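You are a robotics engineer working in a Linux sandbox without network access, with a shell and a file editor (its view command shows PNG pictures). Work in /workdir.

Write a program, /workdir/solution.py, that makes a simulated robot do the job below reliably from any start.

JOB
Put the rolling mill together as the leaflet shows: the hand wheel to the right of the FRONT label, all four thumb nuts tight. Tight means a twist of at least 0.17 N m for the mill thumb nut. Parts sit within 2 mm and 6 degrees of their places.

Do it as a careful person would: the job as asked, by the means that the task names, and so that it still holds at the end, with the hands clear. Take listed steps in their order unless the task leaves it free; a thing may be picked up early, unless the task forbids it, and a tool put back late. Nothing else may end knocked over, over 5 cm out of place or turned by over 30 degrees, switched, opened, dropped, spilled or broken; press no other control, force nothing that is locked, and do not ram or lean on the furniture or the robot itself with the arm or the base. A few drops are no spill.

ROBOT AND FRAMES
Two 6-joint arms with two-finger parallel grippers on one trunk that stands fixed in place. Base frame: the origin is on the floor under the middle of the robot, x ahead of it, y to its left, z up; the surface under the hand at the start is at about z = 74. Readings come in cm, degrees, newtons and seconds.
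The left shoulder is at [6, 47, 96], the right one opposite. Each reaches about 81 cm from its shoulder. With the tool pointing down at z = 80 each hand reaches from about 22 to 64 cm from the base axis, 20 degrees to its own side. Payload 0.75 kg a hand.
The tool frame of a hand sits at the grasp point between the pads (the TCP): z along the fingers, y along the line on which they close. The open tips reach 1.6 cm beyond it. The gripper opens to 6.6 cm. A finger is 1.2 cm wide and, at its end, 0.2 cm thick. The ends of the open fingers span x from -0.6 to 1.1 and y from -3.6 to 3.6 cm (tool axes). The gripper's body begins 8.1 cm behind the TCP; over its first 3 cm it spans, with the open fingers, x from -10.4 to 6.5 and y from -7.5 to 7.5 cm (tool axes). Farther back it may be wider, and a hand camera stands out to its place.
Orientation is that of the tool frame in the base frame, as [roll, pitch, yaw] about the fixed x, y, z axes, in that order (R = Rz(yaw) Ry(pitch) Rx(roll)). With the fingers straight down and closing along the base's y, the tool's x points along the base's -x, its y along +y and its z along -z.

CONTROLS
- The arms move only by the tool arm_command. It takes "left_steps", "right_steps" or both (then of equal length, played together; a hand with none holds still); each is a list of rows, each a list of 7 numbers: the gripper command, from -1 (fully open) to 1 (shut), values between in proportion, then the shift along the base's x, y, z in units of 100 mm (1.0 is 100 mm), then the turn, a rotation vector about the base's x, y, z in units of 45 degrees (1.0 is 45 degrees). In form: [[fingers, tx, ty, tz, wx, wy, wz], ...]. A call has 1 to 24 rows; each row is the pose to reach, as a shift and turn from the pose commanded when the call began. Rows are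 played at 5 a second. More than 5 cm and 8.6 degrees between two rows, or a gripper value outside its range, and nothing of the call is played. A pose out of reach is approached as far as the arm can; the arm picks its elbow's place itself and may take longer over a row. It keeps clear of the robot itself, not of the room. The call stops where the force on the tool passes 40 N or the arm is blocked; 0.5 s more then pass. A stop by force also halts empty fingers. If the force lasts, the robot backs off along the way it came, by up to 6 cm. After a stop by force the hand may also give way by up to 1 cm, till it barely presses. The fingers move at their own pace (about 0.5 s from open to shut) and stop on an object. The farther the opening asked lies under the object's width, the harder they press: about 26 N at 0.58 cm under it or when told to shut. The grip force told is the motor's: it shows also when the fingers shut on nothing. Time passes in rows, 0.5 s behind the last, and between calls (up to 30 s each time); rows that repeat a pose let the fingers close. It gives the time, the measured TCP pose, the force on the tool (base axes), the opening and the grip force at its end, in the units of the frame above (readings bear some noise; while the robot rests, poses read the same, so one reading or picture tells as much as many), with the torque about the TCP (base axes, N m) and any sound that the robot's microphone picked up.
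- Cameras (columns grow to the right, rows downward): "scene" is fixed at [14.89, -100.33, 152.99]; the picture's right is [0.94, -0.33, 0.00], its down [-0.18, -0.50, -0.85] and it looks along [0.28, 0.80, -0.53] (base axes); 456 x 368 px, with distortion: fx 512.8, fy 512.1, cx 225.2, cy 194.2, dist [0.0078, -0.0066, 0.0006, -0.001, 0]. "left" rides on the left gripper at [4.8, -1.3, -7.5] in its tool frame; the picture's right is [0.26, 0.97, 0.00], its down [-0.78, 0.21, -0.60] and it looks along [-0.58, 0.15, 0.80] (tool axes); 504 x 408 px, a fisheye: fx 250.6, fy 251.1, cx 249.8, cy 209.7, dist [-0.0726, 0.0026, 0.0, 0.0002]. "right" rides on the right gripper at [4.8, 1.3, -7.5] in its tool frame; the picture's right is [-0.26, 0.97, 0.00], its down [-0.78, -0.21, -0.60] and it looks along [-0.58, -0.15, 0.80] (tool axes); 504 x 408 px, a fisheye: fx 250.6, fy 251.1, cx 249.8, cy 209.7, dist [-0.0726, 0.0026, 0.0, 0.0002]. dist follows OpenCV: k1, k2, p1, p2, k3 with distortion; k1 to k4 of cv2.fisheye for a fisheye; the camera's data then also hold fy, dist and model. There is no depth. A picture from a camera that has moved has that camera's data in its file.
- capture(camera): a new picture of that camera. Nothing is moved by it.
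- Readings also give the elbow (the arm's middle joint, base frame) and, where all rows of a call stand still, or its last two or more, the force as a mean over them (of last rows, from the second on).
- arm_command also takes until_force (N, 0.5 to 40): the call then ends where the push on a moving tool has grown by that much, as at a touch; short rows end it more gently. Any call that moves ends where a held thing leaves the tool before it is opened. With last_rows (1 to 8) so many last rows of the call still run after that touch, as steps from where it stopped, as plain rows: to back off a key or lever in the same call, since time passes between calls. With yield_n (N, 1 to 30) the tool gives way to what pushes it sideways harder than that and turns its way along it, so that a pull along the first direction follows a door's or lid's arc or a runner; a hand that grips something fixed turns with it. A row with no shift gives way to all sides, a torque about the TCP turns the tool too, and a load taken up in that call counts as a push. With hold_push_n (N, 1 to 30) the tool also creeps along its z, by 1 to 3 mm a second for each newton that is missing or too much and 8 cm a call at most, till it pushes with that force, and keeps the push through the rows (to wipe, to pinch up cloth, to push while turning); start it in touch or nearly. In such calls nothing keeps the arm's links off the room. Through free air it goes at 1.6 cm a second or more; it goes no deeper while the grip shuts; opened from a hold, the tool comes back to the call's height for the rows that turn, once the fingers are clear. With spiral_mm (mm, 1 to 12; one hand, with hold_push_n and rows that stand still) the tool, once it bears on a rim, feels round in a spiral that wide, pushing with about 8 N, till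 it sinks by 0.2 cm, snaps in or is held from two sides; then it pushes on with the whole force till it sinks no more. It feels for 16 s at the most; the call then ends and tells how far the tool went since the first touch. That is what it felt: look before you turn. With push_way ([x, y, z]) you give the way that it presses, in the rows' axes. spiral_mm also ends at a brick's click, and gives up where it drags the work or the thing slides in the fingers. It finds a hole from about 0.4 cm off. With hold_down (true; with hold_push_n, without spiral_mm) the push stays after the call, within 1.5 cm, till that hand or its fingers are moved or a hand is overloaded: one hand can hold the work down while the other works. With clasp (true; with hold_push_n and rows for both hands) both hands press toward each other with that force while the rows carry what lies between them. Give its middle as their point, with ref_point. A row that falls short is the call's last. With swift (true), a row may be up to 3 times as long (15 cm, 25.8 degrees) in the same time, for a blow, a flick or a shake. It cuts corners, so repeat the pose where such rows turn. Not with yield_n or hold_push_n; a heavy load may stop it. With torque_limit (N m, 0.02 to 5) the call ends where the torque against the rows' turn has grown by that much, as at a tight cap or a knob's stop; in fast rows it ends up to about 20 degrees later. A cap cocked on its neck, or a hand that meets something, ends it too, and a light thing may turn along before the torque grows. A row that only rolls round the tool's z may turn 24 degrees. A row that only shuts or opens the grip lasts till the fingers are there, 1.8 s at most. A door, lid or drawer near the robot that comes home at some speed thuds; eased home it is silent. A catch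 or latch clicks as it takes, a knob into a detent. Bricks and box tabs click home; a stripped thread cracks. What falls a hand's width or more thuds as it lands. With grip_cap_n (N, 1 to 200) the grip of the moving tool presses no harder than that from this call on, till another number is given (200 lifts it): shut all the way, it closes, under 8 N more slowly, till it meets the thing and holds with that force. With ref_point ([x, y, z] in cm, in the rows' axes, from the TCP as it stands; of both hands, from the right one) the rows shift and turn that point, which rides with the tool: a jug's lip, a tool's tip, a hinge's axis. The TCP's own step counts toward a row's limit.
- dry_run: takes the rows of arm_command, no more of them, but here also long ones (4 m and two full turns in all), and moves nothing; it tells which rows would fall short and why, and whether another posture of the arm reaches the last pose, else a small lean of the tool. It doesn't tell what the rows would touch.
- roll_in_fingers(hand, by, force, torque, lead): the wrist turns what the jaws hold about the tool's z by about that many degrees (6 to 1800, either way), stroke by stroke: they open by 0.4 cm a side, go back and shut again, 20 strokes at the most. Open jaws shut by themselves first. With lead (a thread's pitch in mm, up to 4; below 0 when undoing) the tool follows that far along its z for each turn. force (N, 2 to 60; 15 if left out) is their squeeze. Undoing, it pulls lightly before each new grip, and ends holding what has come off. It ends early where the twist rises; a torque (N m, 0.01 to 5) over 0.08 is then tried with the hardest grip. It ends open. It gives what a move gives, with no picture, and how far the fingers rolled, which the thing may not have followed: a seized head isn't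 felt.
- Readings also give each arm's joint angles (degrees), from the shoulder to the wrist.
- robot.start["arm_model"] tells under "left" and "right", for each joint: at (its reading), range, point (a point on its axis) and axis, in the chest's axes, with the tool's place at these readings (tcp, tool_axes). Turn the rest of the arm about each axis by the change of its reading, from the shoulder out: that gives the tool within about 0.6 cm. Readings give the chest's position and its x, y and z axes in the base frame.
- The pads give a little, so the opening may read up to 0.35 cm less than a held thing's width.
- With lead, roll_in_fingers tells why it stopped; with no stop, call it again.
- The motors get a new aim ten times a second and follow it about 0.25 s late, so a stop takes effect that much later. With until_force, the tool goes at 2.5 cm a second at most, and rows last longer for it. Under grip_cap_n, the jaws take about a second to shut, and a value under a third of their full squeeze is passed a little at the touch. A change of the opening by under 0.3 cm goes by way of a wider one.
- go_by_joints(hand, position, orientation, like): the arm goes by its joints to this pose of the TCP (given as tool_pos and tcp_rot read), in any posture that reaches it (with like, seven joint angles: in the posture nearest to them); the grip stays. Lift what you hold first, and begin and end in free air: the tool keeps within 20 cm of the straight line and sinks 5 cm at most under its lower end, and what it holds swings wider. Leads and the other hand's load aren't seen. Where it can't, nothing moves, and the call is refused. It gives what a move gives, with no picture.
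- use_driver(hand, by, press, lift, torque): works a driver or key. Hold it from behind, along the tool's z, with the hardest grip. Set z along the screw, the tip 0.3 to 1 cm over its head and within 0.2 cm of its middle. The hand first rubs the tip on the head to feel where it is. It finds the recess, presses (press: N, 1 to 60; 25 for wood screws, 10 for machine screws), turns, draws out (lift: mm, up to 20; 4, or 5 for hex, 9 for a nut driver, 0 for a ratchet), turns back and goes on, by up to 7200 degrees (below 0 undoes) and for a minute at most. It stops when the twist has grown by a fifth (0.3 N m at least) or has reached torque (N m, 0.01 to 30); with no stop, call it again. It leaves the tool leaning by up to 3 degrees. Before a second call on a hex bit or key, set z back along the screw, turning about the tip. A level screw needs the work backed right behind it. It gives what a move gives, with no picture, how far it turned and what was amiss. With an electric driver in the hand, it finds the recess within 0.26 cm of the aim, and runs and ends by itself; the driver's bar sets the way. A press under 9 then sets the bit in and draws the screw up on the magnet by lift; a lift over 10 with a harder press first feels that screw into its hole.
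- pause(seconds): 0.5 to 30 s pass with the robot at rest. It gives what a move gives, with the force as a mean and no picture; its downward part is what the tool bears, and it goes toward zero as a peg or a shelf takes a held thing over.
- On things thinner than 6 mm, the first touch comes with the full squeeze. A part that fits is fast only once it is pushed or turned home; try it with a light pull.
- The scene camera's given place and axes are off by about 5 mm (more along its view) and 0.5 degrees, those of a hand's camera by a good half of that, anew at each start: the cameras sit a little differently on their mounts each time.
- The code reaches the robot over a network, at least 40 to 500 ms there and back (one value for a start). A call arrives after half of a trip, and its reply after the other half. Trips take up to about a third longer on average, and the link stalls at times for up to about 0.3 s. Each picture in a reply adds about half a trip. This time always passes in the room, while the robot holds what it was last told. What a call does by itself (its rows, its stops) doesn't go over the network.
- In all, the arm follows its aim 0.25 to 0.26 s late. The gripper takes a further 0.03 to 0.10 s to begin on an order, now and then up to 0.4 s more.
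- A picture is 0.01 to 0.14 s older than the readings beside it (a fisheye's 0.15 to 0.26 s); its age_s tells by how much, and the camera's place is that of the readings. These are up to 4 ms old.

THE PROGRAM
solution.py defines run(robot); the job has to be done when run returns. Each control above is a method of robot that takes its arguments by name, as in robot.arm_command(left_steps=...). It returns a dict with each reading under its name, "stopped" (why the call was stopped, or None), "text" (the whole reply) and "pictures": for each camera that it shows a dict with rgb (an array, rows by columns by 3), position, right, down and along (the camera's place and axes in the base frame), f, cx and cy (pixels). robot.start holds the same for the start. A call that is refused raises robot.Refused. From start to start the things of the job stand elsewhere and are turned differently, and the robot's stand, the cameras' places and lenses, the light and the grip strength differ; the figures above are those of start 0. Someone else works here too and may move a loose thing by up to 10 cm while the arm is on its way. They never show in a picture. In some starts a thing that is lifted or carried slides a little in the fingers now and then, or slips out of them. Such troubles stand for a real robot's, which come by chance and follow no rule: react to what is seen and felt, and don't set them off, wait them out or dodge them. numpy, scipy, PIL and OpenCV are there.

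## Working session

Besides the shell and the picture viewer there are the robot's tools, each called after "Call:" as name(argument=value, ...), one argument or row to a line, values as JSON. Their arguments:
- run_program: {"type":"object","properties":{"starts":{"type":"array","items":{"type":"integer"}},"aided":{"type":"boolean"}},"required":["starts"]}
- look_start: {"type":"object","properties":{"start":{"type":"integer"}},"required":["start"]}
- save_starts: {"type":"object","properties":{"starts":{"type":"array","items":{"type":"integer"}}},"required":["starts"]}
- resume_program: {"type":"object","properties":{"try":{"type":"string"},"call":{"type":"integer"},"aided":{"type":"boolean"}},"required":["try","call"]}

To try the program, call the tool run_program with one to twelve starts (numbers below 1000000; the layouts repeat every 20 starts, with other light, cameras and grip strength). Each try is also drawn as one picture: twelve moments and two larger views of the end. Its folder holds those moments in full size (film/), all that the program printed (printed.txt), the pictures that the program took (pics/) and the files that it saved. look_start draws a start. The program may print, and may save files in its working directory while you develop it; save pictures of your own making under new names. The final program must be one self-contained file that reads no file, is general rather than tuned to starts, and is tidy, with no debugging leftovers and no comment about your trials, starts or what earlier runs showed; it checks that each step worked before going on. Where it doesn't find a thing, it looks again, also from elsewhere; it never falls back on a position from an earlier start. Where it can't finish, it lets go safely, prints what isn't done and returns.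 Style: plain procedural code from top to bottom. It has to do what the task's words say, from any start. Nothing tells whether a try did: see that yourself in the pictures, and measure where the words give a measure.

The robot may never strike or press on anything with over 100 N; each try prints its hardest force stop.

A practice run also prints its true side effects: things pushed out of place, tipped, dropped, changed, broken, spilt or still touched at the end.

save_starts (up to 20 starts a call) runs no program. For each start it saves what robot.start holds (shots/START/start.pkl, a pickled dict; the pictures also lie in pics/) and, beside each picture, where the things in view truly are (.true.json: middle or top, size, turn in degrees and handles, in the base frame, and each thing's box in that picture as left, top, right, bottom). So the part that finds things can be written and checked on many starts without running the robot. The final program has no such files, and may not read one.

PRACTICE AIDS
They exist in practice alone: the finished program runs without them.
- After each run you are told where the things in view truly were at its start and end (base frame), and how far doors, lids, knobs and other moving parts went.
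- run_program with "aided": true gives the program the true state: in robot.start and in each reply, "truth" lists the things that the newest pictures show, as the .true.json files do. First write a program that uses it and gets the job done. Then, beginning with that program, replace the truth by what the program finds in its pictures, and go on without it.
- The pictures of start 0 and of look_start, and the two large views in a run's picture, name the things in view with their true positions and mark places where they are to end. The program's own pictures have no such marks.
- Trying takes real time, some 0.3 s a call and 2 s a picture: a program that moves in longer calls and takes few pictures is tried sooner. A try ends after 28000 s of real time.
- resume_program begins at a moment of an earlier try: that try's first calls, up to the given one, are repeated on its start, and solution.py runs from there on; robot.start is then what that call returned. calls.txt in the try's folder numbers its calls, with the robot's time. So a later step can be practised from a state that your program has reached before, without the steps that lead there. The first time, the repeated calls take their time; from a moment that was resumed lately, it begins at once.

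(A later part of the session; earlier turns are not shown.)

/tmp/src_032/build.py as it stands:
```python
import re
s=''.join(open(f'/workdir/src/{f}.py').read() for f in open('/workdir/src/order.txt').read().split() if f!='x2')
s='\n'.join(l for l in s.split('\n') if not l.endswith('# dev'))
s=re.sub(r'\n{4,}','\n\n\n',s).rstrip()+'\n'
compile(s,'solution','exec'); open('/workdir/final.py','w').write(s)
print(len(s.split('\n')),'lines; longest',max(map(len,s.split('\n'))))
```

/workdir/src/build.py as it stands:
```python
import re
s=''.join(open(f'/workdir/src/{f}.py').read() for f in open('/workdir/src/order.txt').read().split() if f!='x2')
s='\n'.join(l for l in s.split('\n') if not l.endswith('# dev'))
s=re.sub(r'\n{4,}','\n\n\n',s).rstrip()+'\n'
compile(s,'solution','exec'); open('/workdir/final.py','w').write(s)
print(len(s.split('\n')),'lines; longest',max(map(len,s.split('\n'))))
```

```bash
cd /workdir; ls; ls src; cd src; python3 build.py; wc ../final.py
```

```text
ck
final.py
fingers.pkl
lf
lg
pics
runs
shots
solution.py
src
start0
v
__pycache__
build.py
cal14.pkl
cam.py
col.pkl
dev.py
ed.py
ex.py
eyes.pkl
fcal.py
kin.py
live.py
m2.pkl
mkres.py
mv.py
off.py
order.txt
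p1_geometry.py
p2_shapes.py
p2b_dev.py
p2c_parts.py
p3_fit.py
p3a_dev.py
p3a_view.py
p4_eye.py
p5_motion.py
p6_room.py
p7_sight.py
p8_find.py
p9_plan.py
pa_steps.py
pb_run.py
r1.pkl
r2.pkl
show.py
sol_full.py
sol_stress.py
t1.py
t10.py
t11.py
t12.py
t13.py
t14.py
t15.py
t16.py
t17.py
t18.py
t19.py
t2.py
t20.py
t21.py
t22.py
t23.py
t24.py
t25.py
t26.py
t3.py
t30.py
t31.py
t32.py
t33.py
t34.py
t35.py
t36.py
t37.py
t38.py
t39.py
t4.py
t40.py
t5.py
t6.py
t7.py
t8.py
t9.py
tr.py
truth.py
vw.py
x1.py
x2.py
2048 lines; longest 135
 2047 13120 97225 ../final.py
```

```bash
cd /workdir; sed -n 1,620p final.py
```

```text
"""Assembles the rolling mill. Lengths are in cm, angles in radians unless named otherwise.

A pose is a 4 x 4 matrix. The mill's own frame has its origin under the middle of the base plate,
x from the FRONT label to the back and y along the rollers, away from the hand wheel.
"""
import functools
import itertools

import cv2
import numpy as np
from scipy.ndimage import uniform_filter1d
from scipy.optimize import least_squares, minimize
from scipy.spatial import ConvexHull, cKDTree
from scipy.spatial.transform import Rotation

# ---------------------------------------------------------------- geometry and kinematics

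DEG = np.pi / 180
X, Y, Z = np.eye(3)
SIDE = {'left': -1.0, 'right': 1.0}
OTHER = {'left': 'right', 'right': 'left'}
SHOULDER = {'left': np.array([6.0, 47.0, 96.0]), 'right': np.array([6.0, -47.0, 96.0])}
UPPER_ARM, FOREARM, HAND, CRANK = 30.58, 29.98, 19.98, 11.31 * DEG
JOINT_LOW = np.array([-100, -60, 28, -110, 14, -160]) * DEG
JOINT_HIGH = np.array([100, 70, 150, 110, 118, 160]) * DEG
AIM_LOW = np.array([-170, -100, 18, -170, 6, -172]) * DEG
AIM_HIGH = np.array([170, 69.5, 170, 170, 124, 172]) * DEG


def unit(v):
    return v / (np.linalg.norm(v, axis=-1, keepdims=True) + 1e-12)


def length(v):
    return np.linalg.norm(v, axis=-1)


def turn(w):
    """Rotation matrix of a rotation vector."""
    return cv2.Rodrigues(np.array(w, float))[0]


def turn_of(R):
    return Rotation.from_matrix(R).as_rotvec()


def turn_onto(a, b):
    """Shortest rotation that takes direction a to direction b."""
    axis = np.cross(a, b)
    return turn(unit(axis) * np.arctan2(length(axis), np.dot(a, b)))


def pose(p=(0, 0, 0), R=np.eye(3)):
    T = np.eye(4)
    T[:3, :3], T[:3, 3] = R, p
    return T


def spun(w):
    return pose(R=turn(w))


def inv(T):
    return pose(-T[:3, :3].T @ T[:3, 3], T[:3, :3].T)


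def apply(T, points):
    return np.asarray(points, float) @ T[:3, :3].T + T[:3, 3]


def raised(T, height):
    return pose(height * Z) @ T


def step_of(T):
    return np.r_[T[:3, 3], turn_of(T[:3, :3])]


def stepped(T, step):
    return T @ pose(step[:3], turn(step[3:]))


def heading(v):
    return np.arctan2(v[..., 1], v[..., 0])


def tilt_of(T):
    return np.arccos(np.clip(T[..., 2, 2], -1, 1))


def links(hand, q):
    """Elbow, wrist, the six joint axes and the tool pose at the joint angles q."""
    side, R, axes = SIDE[hand], np.eye(3), []
    for axis, angle in zip((side * Z, Y, Y, side * Z, Y, side * Z), q):
        axes.append(R @ axis)
        R = R @ turn(axis * angle)
        if len(axes) == 2:
            elbow = SHOULDER[hand] + UPPER_ARM * R @ turn(Y * CRANK)[:, 2]
    wrist = elbow + FOREARM * side * axes[3]
    return elbow, wrist, np.array(axes), pose(wrist + HAND * R[:, 2], R)


def forward(hand, q):
    return links(hand, q)[3]


def joints_for(hand, T):
    """Joint angles, elbow up, for a tool pose or an array of them. Out of reach the elbow comes out almost straight."""
    w = T[..., :3, 3] - HAND * T[..., :3, 2] - SHOULDER[hand]
    c = np.clip((length(w) ** 2 - UPPER_ARM ** 2 - FOREARM ** 2) / (2 * UPPER_ARM * FOREARM), -1, 0.975)
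    waist, bend = heading(w), np.arccos(c)
    rise = np.arctan2(length(w[..., :2]), w[..., 2]) - np.arctan2(FOREARM * np.sin(bend), UPPER_ARM + FOREARM * c)
    cw, sw, cp, sp = np.cos(waist), np.sin(waist), np.cos(rise + bend), np.sin(rise + bend)
    M = np.stack([cw * cp, sw * cp, -sp, -sw, cw, 0 * cw, cw * sp, sw * sp, cp], -1).reshape(*w.shape, 3) @ T[..., :3, :3]
    return np.stack([SIDE[hand] * waist, rise - CRANK, bend + CRANK, SIDE[hand] * heading(M[..., 2]),
                     tilt_of(M), SIDE[hand] * np.arctan2(M[..., 2, 1], -M[..., 2, 0])], -1)


def project(lens, points):
    """Pixels of points given in a camera's axes."""
    x, y, z = points[..., 0], points[..., 1], points[..., 2]
    k = lens['dist']
    if lens['model'] == 'fisheye':
        r = np.hypot(x, y) + 1e-9
        a = np.arctan2(r, z)
        s = a * (1 + a * a * (k[0] + a * a * (k[1] + a * a * (k[2] + a * a * k[3])))) / r
    else:
        z = np.maximum(z, 1.0)
        rr = np.minimum((x * x + y * y) / (z * z), 1.5)
        s = (1 + rr * (k[0] + rr * k[1])) / z
    return np.stack([lens['f'] * s * x + lens['cx'], lens['fy'] * s * y + lens['cy']], -1)


def rays(lens, pixels):
    """Unit directions, in a camera's axes, through pixels."""
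    pixels = np.asarray(pixels, float)
    x, y = (pixels[..., 0] - lens['cx']) / lens['f'], (pixels[..., 1] - lens['cy']) / lens['fy']
    k = lens['dist']
    a = d = np.hypot(x, y) + 1e-9
    for _ in range(10):
        aa = np.minimum(a * a, 2.5)
        a = d / (1 + aa * (k[0] + aa * (k[1] + (aa * (k[2] + aa * k[3]) if lens['model'] == 'fisheye' else 0))))
    if lens['model'] != 'fisheye':
        a = np.arctan(a)
    return np.stack([np.sin(a) * x / d, np.sin(a) * y / d, np.cos(a)], -1)


# ---------------------------------------------------------------- shapes of the parts
# A shape is a table of edge samples and a list of convex solids, each given by its corners.
# Columns of a sample: core point, tangent, the two face normals, rounding radius, paint.

GREEN, BLUE, BRONZE, BRASS, RED, IRON, STEEL, ANY = range(8)


def samples(points, tangents, first, second, rounding, paint):
    points, tangents, first, second = np.broadcast_arrays(points, tangents, first, second)
    inset = (first + second) / (1 + np.sum(first * second, -1, keepdims=True))
    return np.c_[points - rounding * inset, tangents, first, second, np.tile([rounding, paint], (len(points), 1))]


def edge(a, b, first, second, rounding, paint, spacing=0.22):
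    a, b = np.array(a, float), np.array(b, float)
    count = max(1, round(length(b - a) / spacing - 0.513))
    along = (np.arange(count)[:, None] + 0.75) / (count + 0.5)
    return samples(a + along * (b - a), unit(b - a), first, second, rounding, paint)


def ring(x, y, z, radius, facing, rounding, paint, bore=False):
    """Rim of a round end face that looks up (facing 1) or down (-1), or of a bore in it."""
    a = np.linspace(0, 2 * np.pi, max(12, round(26.1 * radius)), endpoint=False)
    out = np.c_[np.cos(a), np.sin(a), 0 * a]
    return samples(radius * out + [x, y, z], np.cross(Z, out), facing * Z, -out if bore else out, rounding, paint)


def barrel(x, y, low, high, radius, paint):
    """The two outlines of an upright cylinder."""
    return np.vstack([edge((x, y, a), (x, y, b), 0 * Z, 0 * Z, radius, paint) for a, b in ((low, high), (high, low))])


def outline(corners, z, facing, rounding, paint, spacing=0.22):
    """Rim of a level face along corners that run counterclockwise."""
    corners = np.c_[corners, np.full(len(corners), z)]
    return np.vstack([edge(a, b, facing * Z, unit(np.cross(b - a, Z)), rounding, paint, spacing)
                      for a, b in zip(corners, corners[1:])])


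def uprights(corners, low, high, rounding, paint, spacing=0.22):
    """The upright edges at the convex corners of a counterclockwise polygon."""
    corners = np.c_[corners, np.zeros(len(corners))]
    out = unit(np.cross(np.roll(corners, -1, 0) - corners, Z))
    return np.vstack([edge(c + low * Z, c + high * Z, m, n, rounding, paint, spacing)
                      for c, m, n in zip(corners, np.roll(out, 1, 0), out) if np.cross(m, n)[2] > 0.1])


def plate(corners, low, high, rounding, paint, spacing=0.22):
    closed = np.vstack([corners, corners[:1]])
    return np.vstack([outline(closed, high, 1, rounding, paint, spacing),
                      outline(closed, low, -1, rounding, paint, spacing),
                      uprights(corners, low, high, rounding, paint, spacing)])


def moved(T, table):
    R = T[:3, :3].T
    return np.c_[apply(T, table[:, :3]), table[:, 3:6] @ R, table[:, 6:9] @ R, table[:, 9:12] @ R, table[:, 12:]]


def oblong(xs, ys):
    return np.array([(min(xs), min(ys)), (max(xs), min(ys)), (max(xs), max(ys)), (min(xs), max(ys))])


def letter_h(x, y, notch_x, notch_y):
    half = np.array([(x, -y), (x, -notch_y), (notch_x, -notch_y), (notch_x, notch_y), (x, notch_y), (x, y)])
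    return np.vstack([half, -half])


def box(xs, ys, zs):
    return np.array([(x, y, z) for x in xs for y in ys for z in zs], float)


def drum(x, y, low, high, radius):
    return np.array([(x + radius * np.cos(a), y + radius * np.sin(a), z)
                     for a in np.linspace(0, 2 * np.pi, 6 if radius < 0.5 else 12, endpoint=False) for z in (low, high)])


def faces_of(corners):
    return np.unique(ConvexHull(corners).equations.round(4), axis=0)


def cloud_of(solids):
    """Points spread over solids, for collision checks."""
    shares = np.linspace(0, 1, 13)[:, None, None, None]
    points = np.vstack([(shares * s + (1 - shares) * s[:, None]).reshape(-1, 3) for s in solids])
    points = points[np.argsort(-length(points))]
    return points[np.unique(np.round(points / 0.6), axis=0, return_index=True)[1]]


def shape(edges, solids):
    return {'edges': np.vstack(edges), 'solids': solids, 'faces': [faces_of(s) for s in solids],
            'corners': np.vstack(solids), 'cloud': cloud_of(solids)}


CORNERS = ((1, -1), (1, 1), (-1, -1), (-1, 1))
STUDS = [(4.3 * i, 4.2 * j) for i, j in CORNERS]
POST_TOP, STUD_TOP, THREAD, PITCH = 10.5, 12.7, 0.62, 0.1
TABLE, BOARD, STAND, STAND_FRONT = 74.0, 74.8, 86.5, 18.0
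BOARD_SPAN = np.array([(-19.3, 12.8), (-30.0, 30.0)])
CRADLES = [(8.7, 21.0, 3.1), (1.4, 21.0, 3.1)]


def frame_shape():
    edges = [plate(oblong((-6.25, 6.25), (-7.5, 7.5)), 0, 1.2, 0.25, GREEN, 0.6)]
    solids = [box((-6.25, 6.25), (-7.5, 7.5), (0, 1.2))]
    for (i, j), stud in zip(CORNERS, STUDS):
        xs, ys = (1.4 * i, 5.3 * i), (3.3 * j, 5.1 * j)
        post = oblong(xs, ys)
        rising = uprights(post, 1.2, POST_TOP, 0.08, GREEN, 0.5)
        edges += [outline(np.vstack([post, post[:1]]), POST_TOP, 1, 0.08, GREEN, 0.3),
                  rising[(abs(rising[:, 0]) > 3) | (rising[:, 2] > 3.7)],
                  edge((-1.4, ys[i > 0], 3.3), (1.4, ys[i > 0], 3.3), Z, i * j * Y, 0.08, GREEN, 0.4),
                  barrel(*stud, POST_TOP, STUD_TOP, 0.28, STEEL), ring(*stud, STUD_TOP, 0.28, 1, 0.08, STEEL)]
        solids += [box(xs, ys, (0, POST_TOP)), drum(*stud, POST_TOP, STUD_TOP, 0.28)]
    return shape(edges, solids + [box((-1.4, 1.4), (3.3 * j, 5.1 * j), (0, 3.3)) for j in (-1, 1)])


def block_shape(paint, height, grooves):
    """A bearing block, grooved in its top (1), its bottom (-1) or both."""
    top, plan, groove = height / 2, letter_h(1.67, 1.235, 1.3, 0.95), 0.735
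    edges = [uprights(plan, -top, top, 0.01, paint)]
    for facing in (1, -1):
        if facing in grooves:
            land = np.vstack([(groove, -1.235), plan[:6], (groove, 1.235), (groove, -1.235)])
            a = np.linspace(0.2, np.pi - 0.2, 9)
            out = np.c_[np.cos(a), 0 * a, -facing * np.sin(a)]
            for s in (1, -1):
                edges += [outline(s * land, facing * top, facing, 0.01, paint),
                          samples(groove * out + [0, 1.235 * s, facing * top], np.cross(Y, out), s * Y, -out, 0.01, paint)]
        else:
            edges.append(outline(np.vstack([plan, plan[:1]]), facing * top, facing, 0.01, paint))
    solids = [box((-groove, groove), (-1.235, 1.235), [f * (top - groove * (f in grooves)) for f in (-1, 1)])]
    solids += [box((s * groove, s * 1.3), (-1.235, 1.235), (-top, top)) for s in (1, -1)]
    return shape(edges, solids + [box((1.3 * i, 1.67 * i), (0.95 * j, 1.235 * j), (-top, top)) for i, j in CORNERS])


def rod(T, low, high, radius, rounding, paint):
    """Edges and solid of a cylinder along the z axis of T."""
    edges = [barrel(0, 0, low, high, radius, paint), ring(0, 0, high, radius, 1, rounding, paint),
             ring(0, 0, low, radius, -1, rounding, paint)]
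    return moved(T, np.vstack(edges)), apply(T, drum(0, 0, low, high, radius))


def roller_shape(with_wheel):
    steps = [(-6.8 if with_wheel else -5.8, 5.8, 0.7, 0.1, STEEL), (-2.88, 2.88, 1.5, 0.15, STEEL)]
    steps += [(-7.56, -6.48, 2.8, 0.1, RED)] * with_wheel
    return shape(*zip(*[rod(spun(-90 * DEG * X), *step) for step in steps]))


def cog(teeth, low):
    """Edges and solids of a toothed disc."""
    root, tip = 0.15 * teeth - 0.3, 0.15 * teeth + 0.25
    tooth = [(root, -0.32, 0), (tip, -0.09, 0), (tip, 0.09, 0), (root, 0.32, 0)]
    rim = np.vstack([apply(spun(Z * 2 * np.pi * k / teeth), tooth)[:, :2] for k in range(teeth)])
    bars = [np.array([(*s * p, z) for p in rim[k:k + 4] for s in (1, -1) for z in (low, low + 0.8)])
            for k in range(0, 2 * teeth, 4)]
    return [plate(rim, low, low + 0.8, 0.02, IRON, 0.3)], [drum(0, 0, low, low + 0.8, root)] + bars


def gear_shape():
    edges, solids = cog(16, -1.0)
    edges += [ring(0, 0, 1.0, 1.0, 1, 0.04, ANY), barrel(0, 0, -0.2, 1.0, 1.0, ANY), ring(0, 0, -0.2, 1.0, 1, 0, ANY),
              ring(0, 0, 1.0, 0.41, 1, 0, ANY, bore=True)]
    return shape(edges, solids + [drum(0, 0, -0.2, 1.0, 1.0)])


def handle_shape():
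    edges, solids = cog(12, -2.4)
    bar_edges, bar = rod(pose(1.56 * Z, turn(90 * DEG * Y)), -3.4, 3.4, 0.535, 0.2, RED)
    edges += [ring(0, 0, 2.4, 0.8, 1, 0.2, IRON), barrel(0, 0, -1.6, 2.4, 0.8, IRON), bar_edges]
    return shape(edges, solids + [drum(0, 0, -1.6, 2.4, 0.8), bar])


def yoke_shape():
    edges = [plate(letter_h(5.4, 5.4, 1.49, 3.02), -1.35, -0.65, 0.01, GREEN, 0.4)]
    edges += [ring(*stud, -0.65, 0.355, 1, 0, ANY, bore=True) for stud in STUDS]
    solids = [box((-1.49, 1.49), (-5.4, 5.4), (-1.35, -0.65))]
    solids += [box((-5.4, 5.4), (3.02 * j, 5.4 * j), (-1.35, -0.65)) for j in (1, -1)]
    for y in (-4.2, 0, 4.2):
        edges += [ring(0, y, -0.44, 0.89, 1, 0.02, STEEL), barrel(0, y, -0.44, 1.28, 0.34, STEEL),
                  ring(0, y, 1.28, 0.34, 1, 0.12, STEEL)]
        solids += [drum(0, y, -0.65, -0.44, 0.89), drum(0, y, -0.44, 1.28, 0.34)]
    return shape(edges, solids)


def nut_shape():
    head_edges, head = rod(pose(), -0.2, 0.7, 1.2, 0.08, BRASS)
    edges = [head_edges, ring(0, 0, 0.7, 0.302, 1, 0, ANY, bore=True), ring(0, 0, -0.7, 0.75, -1, 0.03, BRASS)]
    return shape(edges, [head, drum(0, 0, -0.7, -0.2, 0.75)])


def board_shape():
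    """The rests for the rollers and the yoke, which stand on the board around the frame's own place."""
    rests = [box((-1.8, 1.8), (3.7 * j, 4.8 * j), (-3.1, 0.2)) + cradle for cradle in CRADLES for j in (1, -1)]
    rests += [box((2.5, 8.5), (y - 0.8, y + 0.8), (0, 1.0)) for y in (-15.7, -24.2)]
    return shape([plate(oblong(*BOARD_SPAN), TABLE - BOARD, 0, 0.02, ANY, 2.0)], rests)


SHAPES = {'board': board_shape(), 'frame': frame_shape(), 'bronze': block_shape(BRONZE, 1.56, (1,)),
          'wheel': roller_shape(True), 'double': block_shape(BRASS, 3.06, (1, -1)), 'roller': roller_shape(False),
          'cap': block_shape(BLUE, 2.35, (-1,)), 'yoke': yoke_shape(), 'nut': nut_shape(), 'gear': gear_shape(),
          'handle': handle_shape()}


# ---------------------------------------------------------------- pictures
< truncated 49 characters >he hand's joint angles at the time.

OPPONENT = np.float32([[0.3, 0.5, 0.2], [0.9, -0.9, 0], [0.4, 0.4, -0.8]])
BOARD_TINT = (0.15, 0.26)


def make_view(hand, picture, q, gap):
    eye = arms[hand]['eye']
    lens = {key: picture[key] for key in ('f', 'fy', 'cx', 'cy', 'dist', 'model')}
    if 'clear' not in arms[hand]:
        rows, columns = np.indices(picture['rgb'].shape[:2])
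        clear = np.hypot(columns - lens['cx'], rows - lens['cy']) < 246
        clear &= rays(lens, np.dstack([columns, rows])) @ eye[2, :3] > 0.08
        arms[hand]['clear'] = np.pad(clear[3:-3, 3:-3], 3)
    soft = cv2.GaussianBlur(picture['rgb'].astype(np.float32), (0, 0), 0.7)
    channels = cv2.transform(soft, OPPONENT)
    gx, gy = (cv2.Sobel(channels, -1, dx, 1 - dx).round().astype(np.int16) for dx in (1, 0))
    return {'hand': hand, 'q': q, 'lens': lens, 'rgb': soft.astype(np.uint8), 'gx': gx, 'gy': gy, 'paints': {},
            'floor': 12 + 0.12 * channels[..., 0], 'clear': arms[hand]['clear'],
            'fingers': faces_in(inv(eye), [faces_of(solid) for solid in finger_solids(gap, 0.08)])}


def tint_of(rgb):
    """Red over green and green over blue, as logarithms."""
    return -np.diff(np.log(rgb.astype(np.float32) + 8))


def paint_map(view, paint, glints=True):
    """How well each pixel suits a paint, from 0 to 255. With glints, the paint may also look white or dull."""
    if (paint, glints) not in view['paints']:
        a, b = np.moveaxis(tint_of(view['rgb']) - np.float32(arms[view['hand']]['tint']), 2, 0)
        blue = view['rgb'][..., 2].astype(np.float32)
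        around = cv2.resize(cv2.medianBlur(view['rgb'][::4, ::4, 2].copy(), 31), blue.shape[::-1])
        white = np.minimum(blue - 215, blue - around - 30) / 250
        tests = {GREEN: (-0.21 - a, b - a - 0.02, b + 0.3),
                 BLUE: (-0.27 - a - b, -0.14 - b) if glints else (-0.52 - a - b, -0.3 - b, -0.15 - a),
                 BRONZE: (a - 0.2, b - 0.08, b - a + 0.3, 1.1 * a + 0.12 - b),
                 BRASS: (b - 0.21, b - 1.2 * a - 0.1),
                 RED: (a - 0.22, a - b - 0.27),
                 IRON: (-0.14 - b, b + 0.42, 0.17 - abs(a + 0.13), (225 - view['rgb'][..., 1].astype(np.float32)) / 250),
                 STEEL: (0.2 - 0.3 * blue / (around + np.float32(1)), 0.18 - abs(a), 0.35 - abs(b))}
        suits = np.minimum.reduce(tests[paint])
        if glints and paint in (BLUE, BRONZE, BRASS, IRON):
            suits = np.maximum(suits, white)
        view['paints'][paint, glints] = np.clip(128 + 1800 * suits, 0, 255).astype(np.uint8)
    return view['paints'][paint, glints]


# ---------------------------------------------------------------- fitting shapes to pictures

def finger_solids(gap, margin=0.0):
    """The two fingers as convex solids in the tool frame."""
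    blade = [(0.87, 0, 1.5), (-0.12, 0, 1.5), (0.87, 0.21, 1.5), (-0.12, 0.21, 1.5), (-2.72, 0.73, -5.7),
             (-2.72, 2.65, -5.7), (1.95, 0.55, -3.9), (1.95, 2.55, -3.9), (-2.05, 2.55, -3.9), (2.0, 0.73, -5.7),
             (2.0, 2.65, -5.7)]
    heel = [(x, y, z) for x, z in ((1.8, -3.8), (2.65, -4.6), (2.8, -5.2), (2.6, -5.8), (2.0, -8.1), (-2.2, -8.1))
            for y in (0.15 - 0.1 * z, 2.67)]
    parts = [p + margin * np.sign(p - p.mean(0)) * [1, 0.5, 1] for p in (np.array(blade), np.array(heel))]
    return [(p + [0, gap / 2, 0]) * [1, s, 1] for p in parts for s in (1, -1)]


def faces_in(T, faces):
    return [f @ inv(T) for f in faces]


def hidden(points, faces):
    """Which points (camera axes) have one of the convex solids between them and the camera."""
    planes = np.vstack(faces).astype(np.float32)
    first = np.cumsum([0] + [len(f) for f in faces[:-1]])
    rate = planes[:, :3] @ points.T.astype(np.float32)
    cross = -planes[:, 3:] / np.where(rate == 0, 1e-9, rate)
    enter = np.maximum.reduceat(np.where(rate < 0, cross, 0), first)
    leave = np.minimum.reduceat(np.where(rate >= 0, cross, 1), first)
    return (np.minimum(leave, 1) - np.maximum(enter, 0) > 0.002).any(0)


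def cross_rows(a, b):
    return a[:, [1, 2, 0]] * b[:, [2, 0, 1]] - a[:, [2, 0, 1]] * b[:, [1, 2, 0]]


def visible_edges(view, form, T, screens):
    """Edge samples of a shape at T (camera axes) that the view shows, with their pixels and outward normals."""
    e = form['edges']
    sight = unit(e[:, :3] - inv(T)[:3, 3])
    first, second = np.sum(e[:, 6:9] * sight, 1), np.sum(e[:, 9:12] * sight, 1)
    between = unit(e[:, 6:9] + e[:, 9:12])
    across = cross_rows(e[:, 3:6], sight)
    keep = (np.minimum(first, second) <= 0) & (length(across) > 0.2)
    across = unit(across) * np.where(np.sum(across * between, 1) < 0, -1, 1)[:, None]
    crease = np.maximum(first, second) < -0.05
    out = np.where(crease[:, None], between, across)
    points = e[:, :3] + e[:, 12:13] * out
    seen = apply(T, points)
    pixels = project(view['lens'], seen)
    column, row = np.clip(pixels.round().astype(int), 0, np.array(view['clear'].shape[::-1]) - 1).T
    keep = np.flatnonzero(keep & view['clear'][row, column])
    own = faces_in(T, form['faces'])
    keep = keep[~hidden(apply(T, points[keep] + (0.03 + 0.5 * np.minimum(e[keep, 12:13], 0.1)) * out[keep]), own + screens)]
    along = project(view['lens'], seen[keep] + 0.01 * e[keep, 3:6] @ T[:3, :3].T) - pixels[keep]
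    normals = unit(along[:, ::-1] * [1, -1])
    beside = seen[keep] + 0.012 * length(seen[keep])[:, None] * across[keep] @ T[:3, :3].T
    normals *= np.sign(np.sum(normals * (project(view['lens'], beside) - pixels[keep]), 1, keepdims=True))
    return {'points': points[keep], 'pixels': pixels[keep], 'normals': normals, 'paint': e[keep, 13].astype(int),
            'crease': crease[keep], 'rim': ~crease[keep] & ~hidden(4 * beside, own),
            'weight': np.minimum(1, 10 * length(along)), 'index': keep, 'out': out[keep]}


def read_pixels(image, pixels):
    return cv2.remap(image, pixels.astype(np.float32), None, cv2.INTER_LINEAR, borderMode=cv2.BORDER_REPLICATE)


def edge_candidates(view, edges, reach):
    """For each edge sample: offsets along its normal where the picture has an edge, and how well each suits."""
    offsets = np.arange(-reach - 2, reach + 3.0)
    normals = edges['normals'][:, None]
    line = edges['pixels'][:, None] + offsets[:, None] * normals
    gx, gy = read_pixels(view['gx'], line), read_pixels(view['gy'], line)
    across = length(gx * normals[..., :1] + gy * normals[..., 1:])
    along = length(gy * normals[..., :1] - gx * normals[..., 1:])[:, 2:-2]
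    before, here, after = across[:, 1:-3], across[:, 2:-2], across[:, 3:-1]
    where = offsets[2:-2] + np.clip(0.5 * (after - before) / np.maximum(2 * here - before - after, 1e-6), -0.5, 0.5)
    floor = read_pixels(view['floor'], line[:, 2:-2])
    strength = (here >= before) * (here > after) * here ** 2 / (here ** 2 + floor ** 2 + 2 * along ** 2)
    for paint in np.unique(edges['paint']):
        if paint < STEEL:
            rows = edges['paint'] == paint
            share = read_pixels(paint_map(view, paint), line[rows]) / 255
            inside, outside = np.maximum(share[:, :-4], share[:, 1:-3]), share[:, 4:]
            suits = np.where(edges['rim'][rows, None], inside * (1 - 0.8 * outside), np.maximum(inside, outside))
            strength[rows] *= 0.15 + 0.85 * suits
    return where, strength


def edge_rates(lens, T, points, normals):
    """Pixels of the points, and how far a step of the shape in its own axes moves each along its normal."""
    seen = apply(T, points)
    pixels = project(lens, seen)
    shift = np.sum((project(lens, seen[:, None] + 1e-3 * T[:3, :3].T) - pixels[:, None]) * normals[:, None], 2) * 1e3
    return pixels, np.c_[shift, cross_rows(points, shift)]


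def fit(view, form, guess, slack, screens=(), reaches=(6, 3, 2), start=None):
    """Fits a shape's edges to a view. guess is its pose in camera axes, slack the covariance of that guess.

    Returns the pose, the share of its edges that the picture bears out, their number and the covariance."""
    T, prior = guess if start is None else start, np.linalg.inv(slack)
    result = {'pose': T, 'score': 0.0, 'count': 0.0, 'slack': slack}
    for reach in reaches:
        edges = visible_edges(view, form, T, view['fingers'] + list(screens))
        if len(edges['points']) < 8:
            return result
        where, strength = edge_candidates(view, edges, reach + 1)
        for spread in np.array([0.6, 0.45, 0.35]) * reach:
            pixels, J = edge_rates(view['lens'], T, edges['points'], edges['normals'])
            miss = where - np.sum((pixels - edges['pixels']) * edges['normals'], 1)[:, None]
            pull = strength * np.exp(-0.5 * (miss / spread) ** 2)
            weight = edges['weight'] * pull.max(1) / max(spread, 0.7) ** 2
            miss = np.sum(pull ** 2 * miss, 1) / (np.sum(pull ** 2, 1) + 1e-12)
            H = J.T @ (J * weight[:, None]) + prior
            T = stepped(T, np.linalg.solve(H, J.T @ (weight * miss) - prior @ step_of(inv(guess) @ T)))
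        count = edges['weight'].sum()
        result = {'pose': T, 'score': edges['weight'] @ pull.max(1) / (count + 3), 'count': count,
                  'slack': np.linalg.inv(H)}
    return result


def edge_maps(view):
    """How much of an edge the picture has at each pixel, for eight directions."""
    if 'maps' not in view:
        gx, gy = view['gx'].astype(np.float32), view['gy'].astype(np.float32)
        xx, xy, yy = (cv2.transform(product, np.ones((1, 3))) for product in (gx * gx, gx * gy, gy * gy))
        angles = np.arange(8, dtype=np.float32) * np.pi / 8
        slopes = [abs(c * c * xx + 2 * c * s * xy + s * s * yy) for c, s in zip(np.cos(angles), np.sin(angles))]
        view['maps'] = [(255 * s / (s + 4 * view['floor'] ** 2 + 3 * slopes[k - 4])).astype(np.uint8)
                        for k, s in enumerate(slopes)]
    return view['maps']


def match(view, form, T, radius, screens=()):
    """Slides a shape's outline over the picture by up to radius. Returns the best match and the pose there."""
    edges = visible_edges(view, form, T, view['fingers'] + list(screens))
    if len(edges['points']) < 8:
        return 0.0, T
    reach = int(min(view['lens']['f'] * radius / length(T[:3, 3]), 50)) + 1

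    def patch(image, middle):
        return cv2.getRectSubPix(image, (2 * reach + 1,) * 2, middle, patchType=cv2.CV_32F) / 255

    total, stride = 0, len(edges['points']) // 150 + 1
    for pixel, normal, paint, rim, weight in zip(*(edges[k][::stride] for k in ('pixels', 'normals', 'paint', 'rim', 'weight'))):
        strength = patch(edge_maps(view)[round(heading(normal) * 8 / np.pi) % 8], pixel)
        if paint < STEEL:
            inside, outside = (patch(paint_map(view, paint), pixel + s * normal) for s in (-1.5, 2))
            strength *= 0.15 + 0.85 * (inside * (1 - 0.8 * outside) if rim else np.maximum(inside, outside))
        total += float(weight * stride) * strength
    _, best, _, where = cv2.minMaxLoc(total)
    sight = rays(view['lens'], project(view['lens'], T[:3, 3]) + where - reach)
    return best / (edges['weight'].sum() + 3), pose(sight * length(T[:3, 3]), T[:3, :3])


def slack_of(shift, angle):
    return np.diag(np.r_[np.broadcast_to(shift, 3), np.broadcast_to(angle, 3) * DEG] ** 2)


def finger_outline(gap):
    """Points on the edges of both fingers that the hand camera sees against the room, and their directions."""
    points, ways = [], []
    for side in (1, -1):
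        for a, b, along in (((0.866, 0, 1.478), (-0.114, 0, 1.478), np.linspace(0.25, 0.75, 4)),
                            ((-0.114, 0, 1.478), (-2.725, 0.729, -5.7), np.linspace(0.05, 0.95, 24)),
                            ((1.9, 2.466, -3.7), (0.866, 0.206, 1.478), np.linspace(0.25, 0.92, 14))):
            way = np.subtract(b, a)
            points.append((a + np.outer(along, way) + gap / 2 * Y) * [1, side, 1])
            ways.append(np.tile(unit(way) * [side, 1, side], (len(along), 1)))
    return np.vstack(points), np.vstack(ways)


def calibrate_eye(hand, shots):
    """The pose of a hand camera in the tool frame, from (picture, gap) pairs that show the fingers."""
    mount = pose((4.8, 1.27 * SIDE[hand], -7.48), turn(Z * (90 + 14.85 * SIDE[hand]) * DEG) @ turn(X * -36.65 * DEG))
    points, ways = np.array([finger_outline(gap) for _, gap in shots]).swapaxes(0, 1)

    def drawn(step):
        T = inv(stepped(mount, step))
        pixels = project(shots[0][0], apply(T, points))
        return pixels, unit(project(shots[0][0], apply(T, points + 0.01 * ways)) - pixels)[..., ::-1] * [-1, 1]

    def profiles(images, step, offsets):
        pixels, normals = drawn(step)
        lines = pixels[:, :, None] + np.array(offsets)[:, None] * normals[:, :, None]
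        return np.array([read_pixels(image, line) for image, line in zip(images, lines)])

    def rough(darkness):
        """Lays the outline round what is about as dark as given."""
        shift = np.zeros(3)
        for blur in (10, 5, 2):
            masks = [cv2.GaussianBlur(np.clip(1.2 * (p['rgb'].max(2) / darkness - 1), 0, 1), (0, 0), blur) for p, _ in shots]
            shift = minimize(lambda s: np.diff(profiles(masks, np.r_[s, 0, 0, 0], (blur, -blur))).mean(), shift,
                             method='Nelder-Mead', options={'initial_simplex': shift + 0.03 * blur * np.eye(4, 3), 'xatol': 0.01}).x
        return np.r_[shift, 0, 0, 0]

    def fine(step):
        """Draws the outline onto the nearest edges. Returns the share of it that then lies on one, and the step."""
        for reach in (8, 5, 3, 2):
            offsets = np.arange(-reach - 1, reach + 1.1, 0.25)
            grey = profiles(greys, step, offsets)
            rise = grey[..., 4:] - grey[..., :-4]
            near = abs(np.arange(rise.shape[2]) - rise.argmax(2)[..., None]) < 6
            weight = np.maximum(rise - 0.6 * rise.max(2, keepdims=True), 0) * near + 1e-9
            pixels, normals = drawn(step)
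            found = pixels + (weight @ offsets[2:-2] / weight.sum(2))[..., None] * normals
            sharp = rise.max(2) > 20
            result = least_squares(lambda s: np.r_[np.sum((drawn(s)[0] - found) * normals, 2)[sharp], s[3:] / (0.7 * DEG)],
                                   step, loss='cauchy', f_scale=0.6)
            step = result.x
        return np.sum(abs(result.fun[:-3]) < 0.7) / sharp.size, step

    greys = [cv2.GaussianBlur(p['rgb'].mean(2), (0, 0), 0.7) for p, _ in shots]
    tries = [fine(rough(darkness)) for darkness in (35, 55, 80, 110)]
    share, step = max(tries, key=lambda t: t[0])
    if share < 0.55 - 0.03 * state['tries']:
        raise Trouble('the fingers were not seen well enough')
    return stepped(mount, step)


# ---------------------------------------------------------------- moving the arms
# Joint angles are those of the motors. Poses are true ones, with each arm's own errors taken out.
# A joint comes to rest off its aim by a lag, which depends on the way it last went and is learnt on the go.
```

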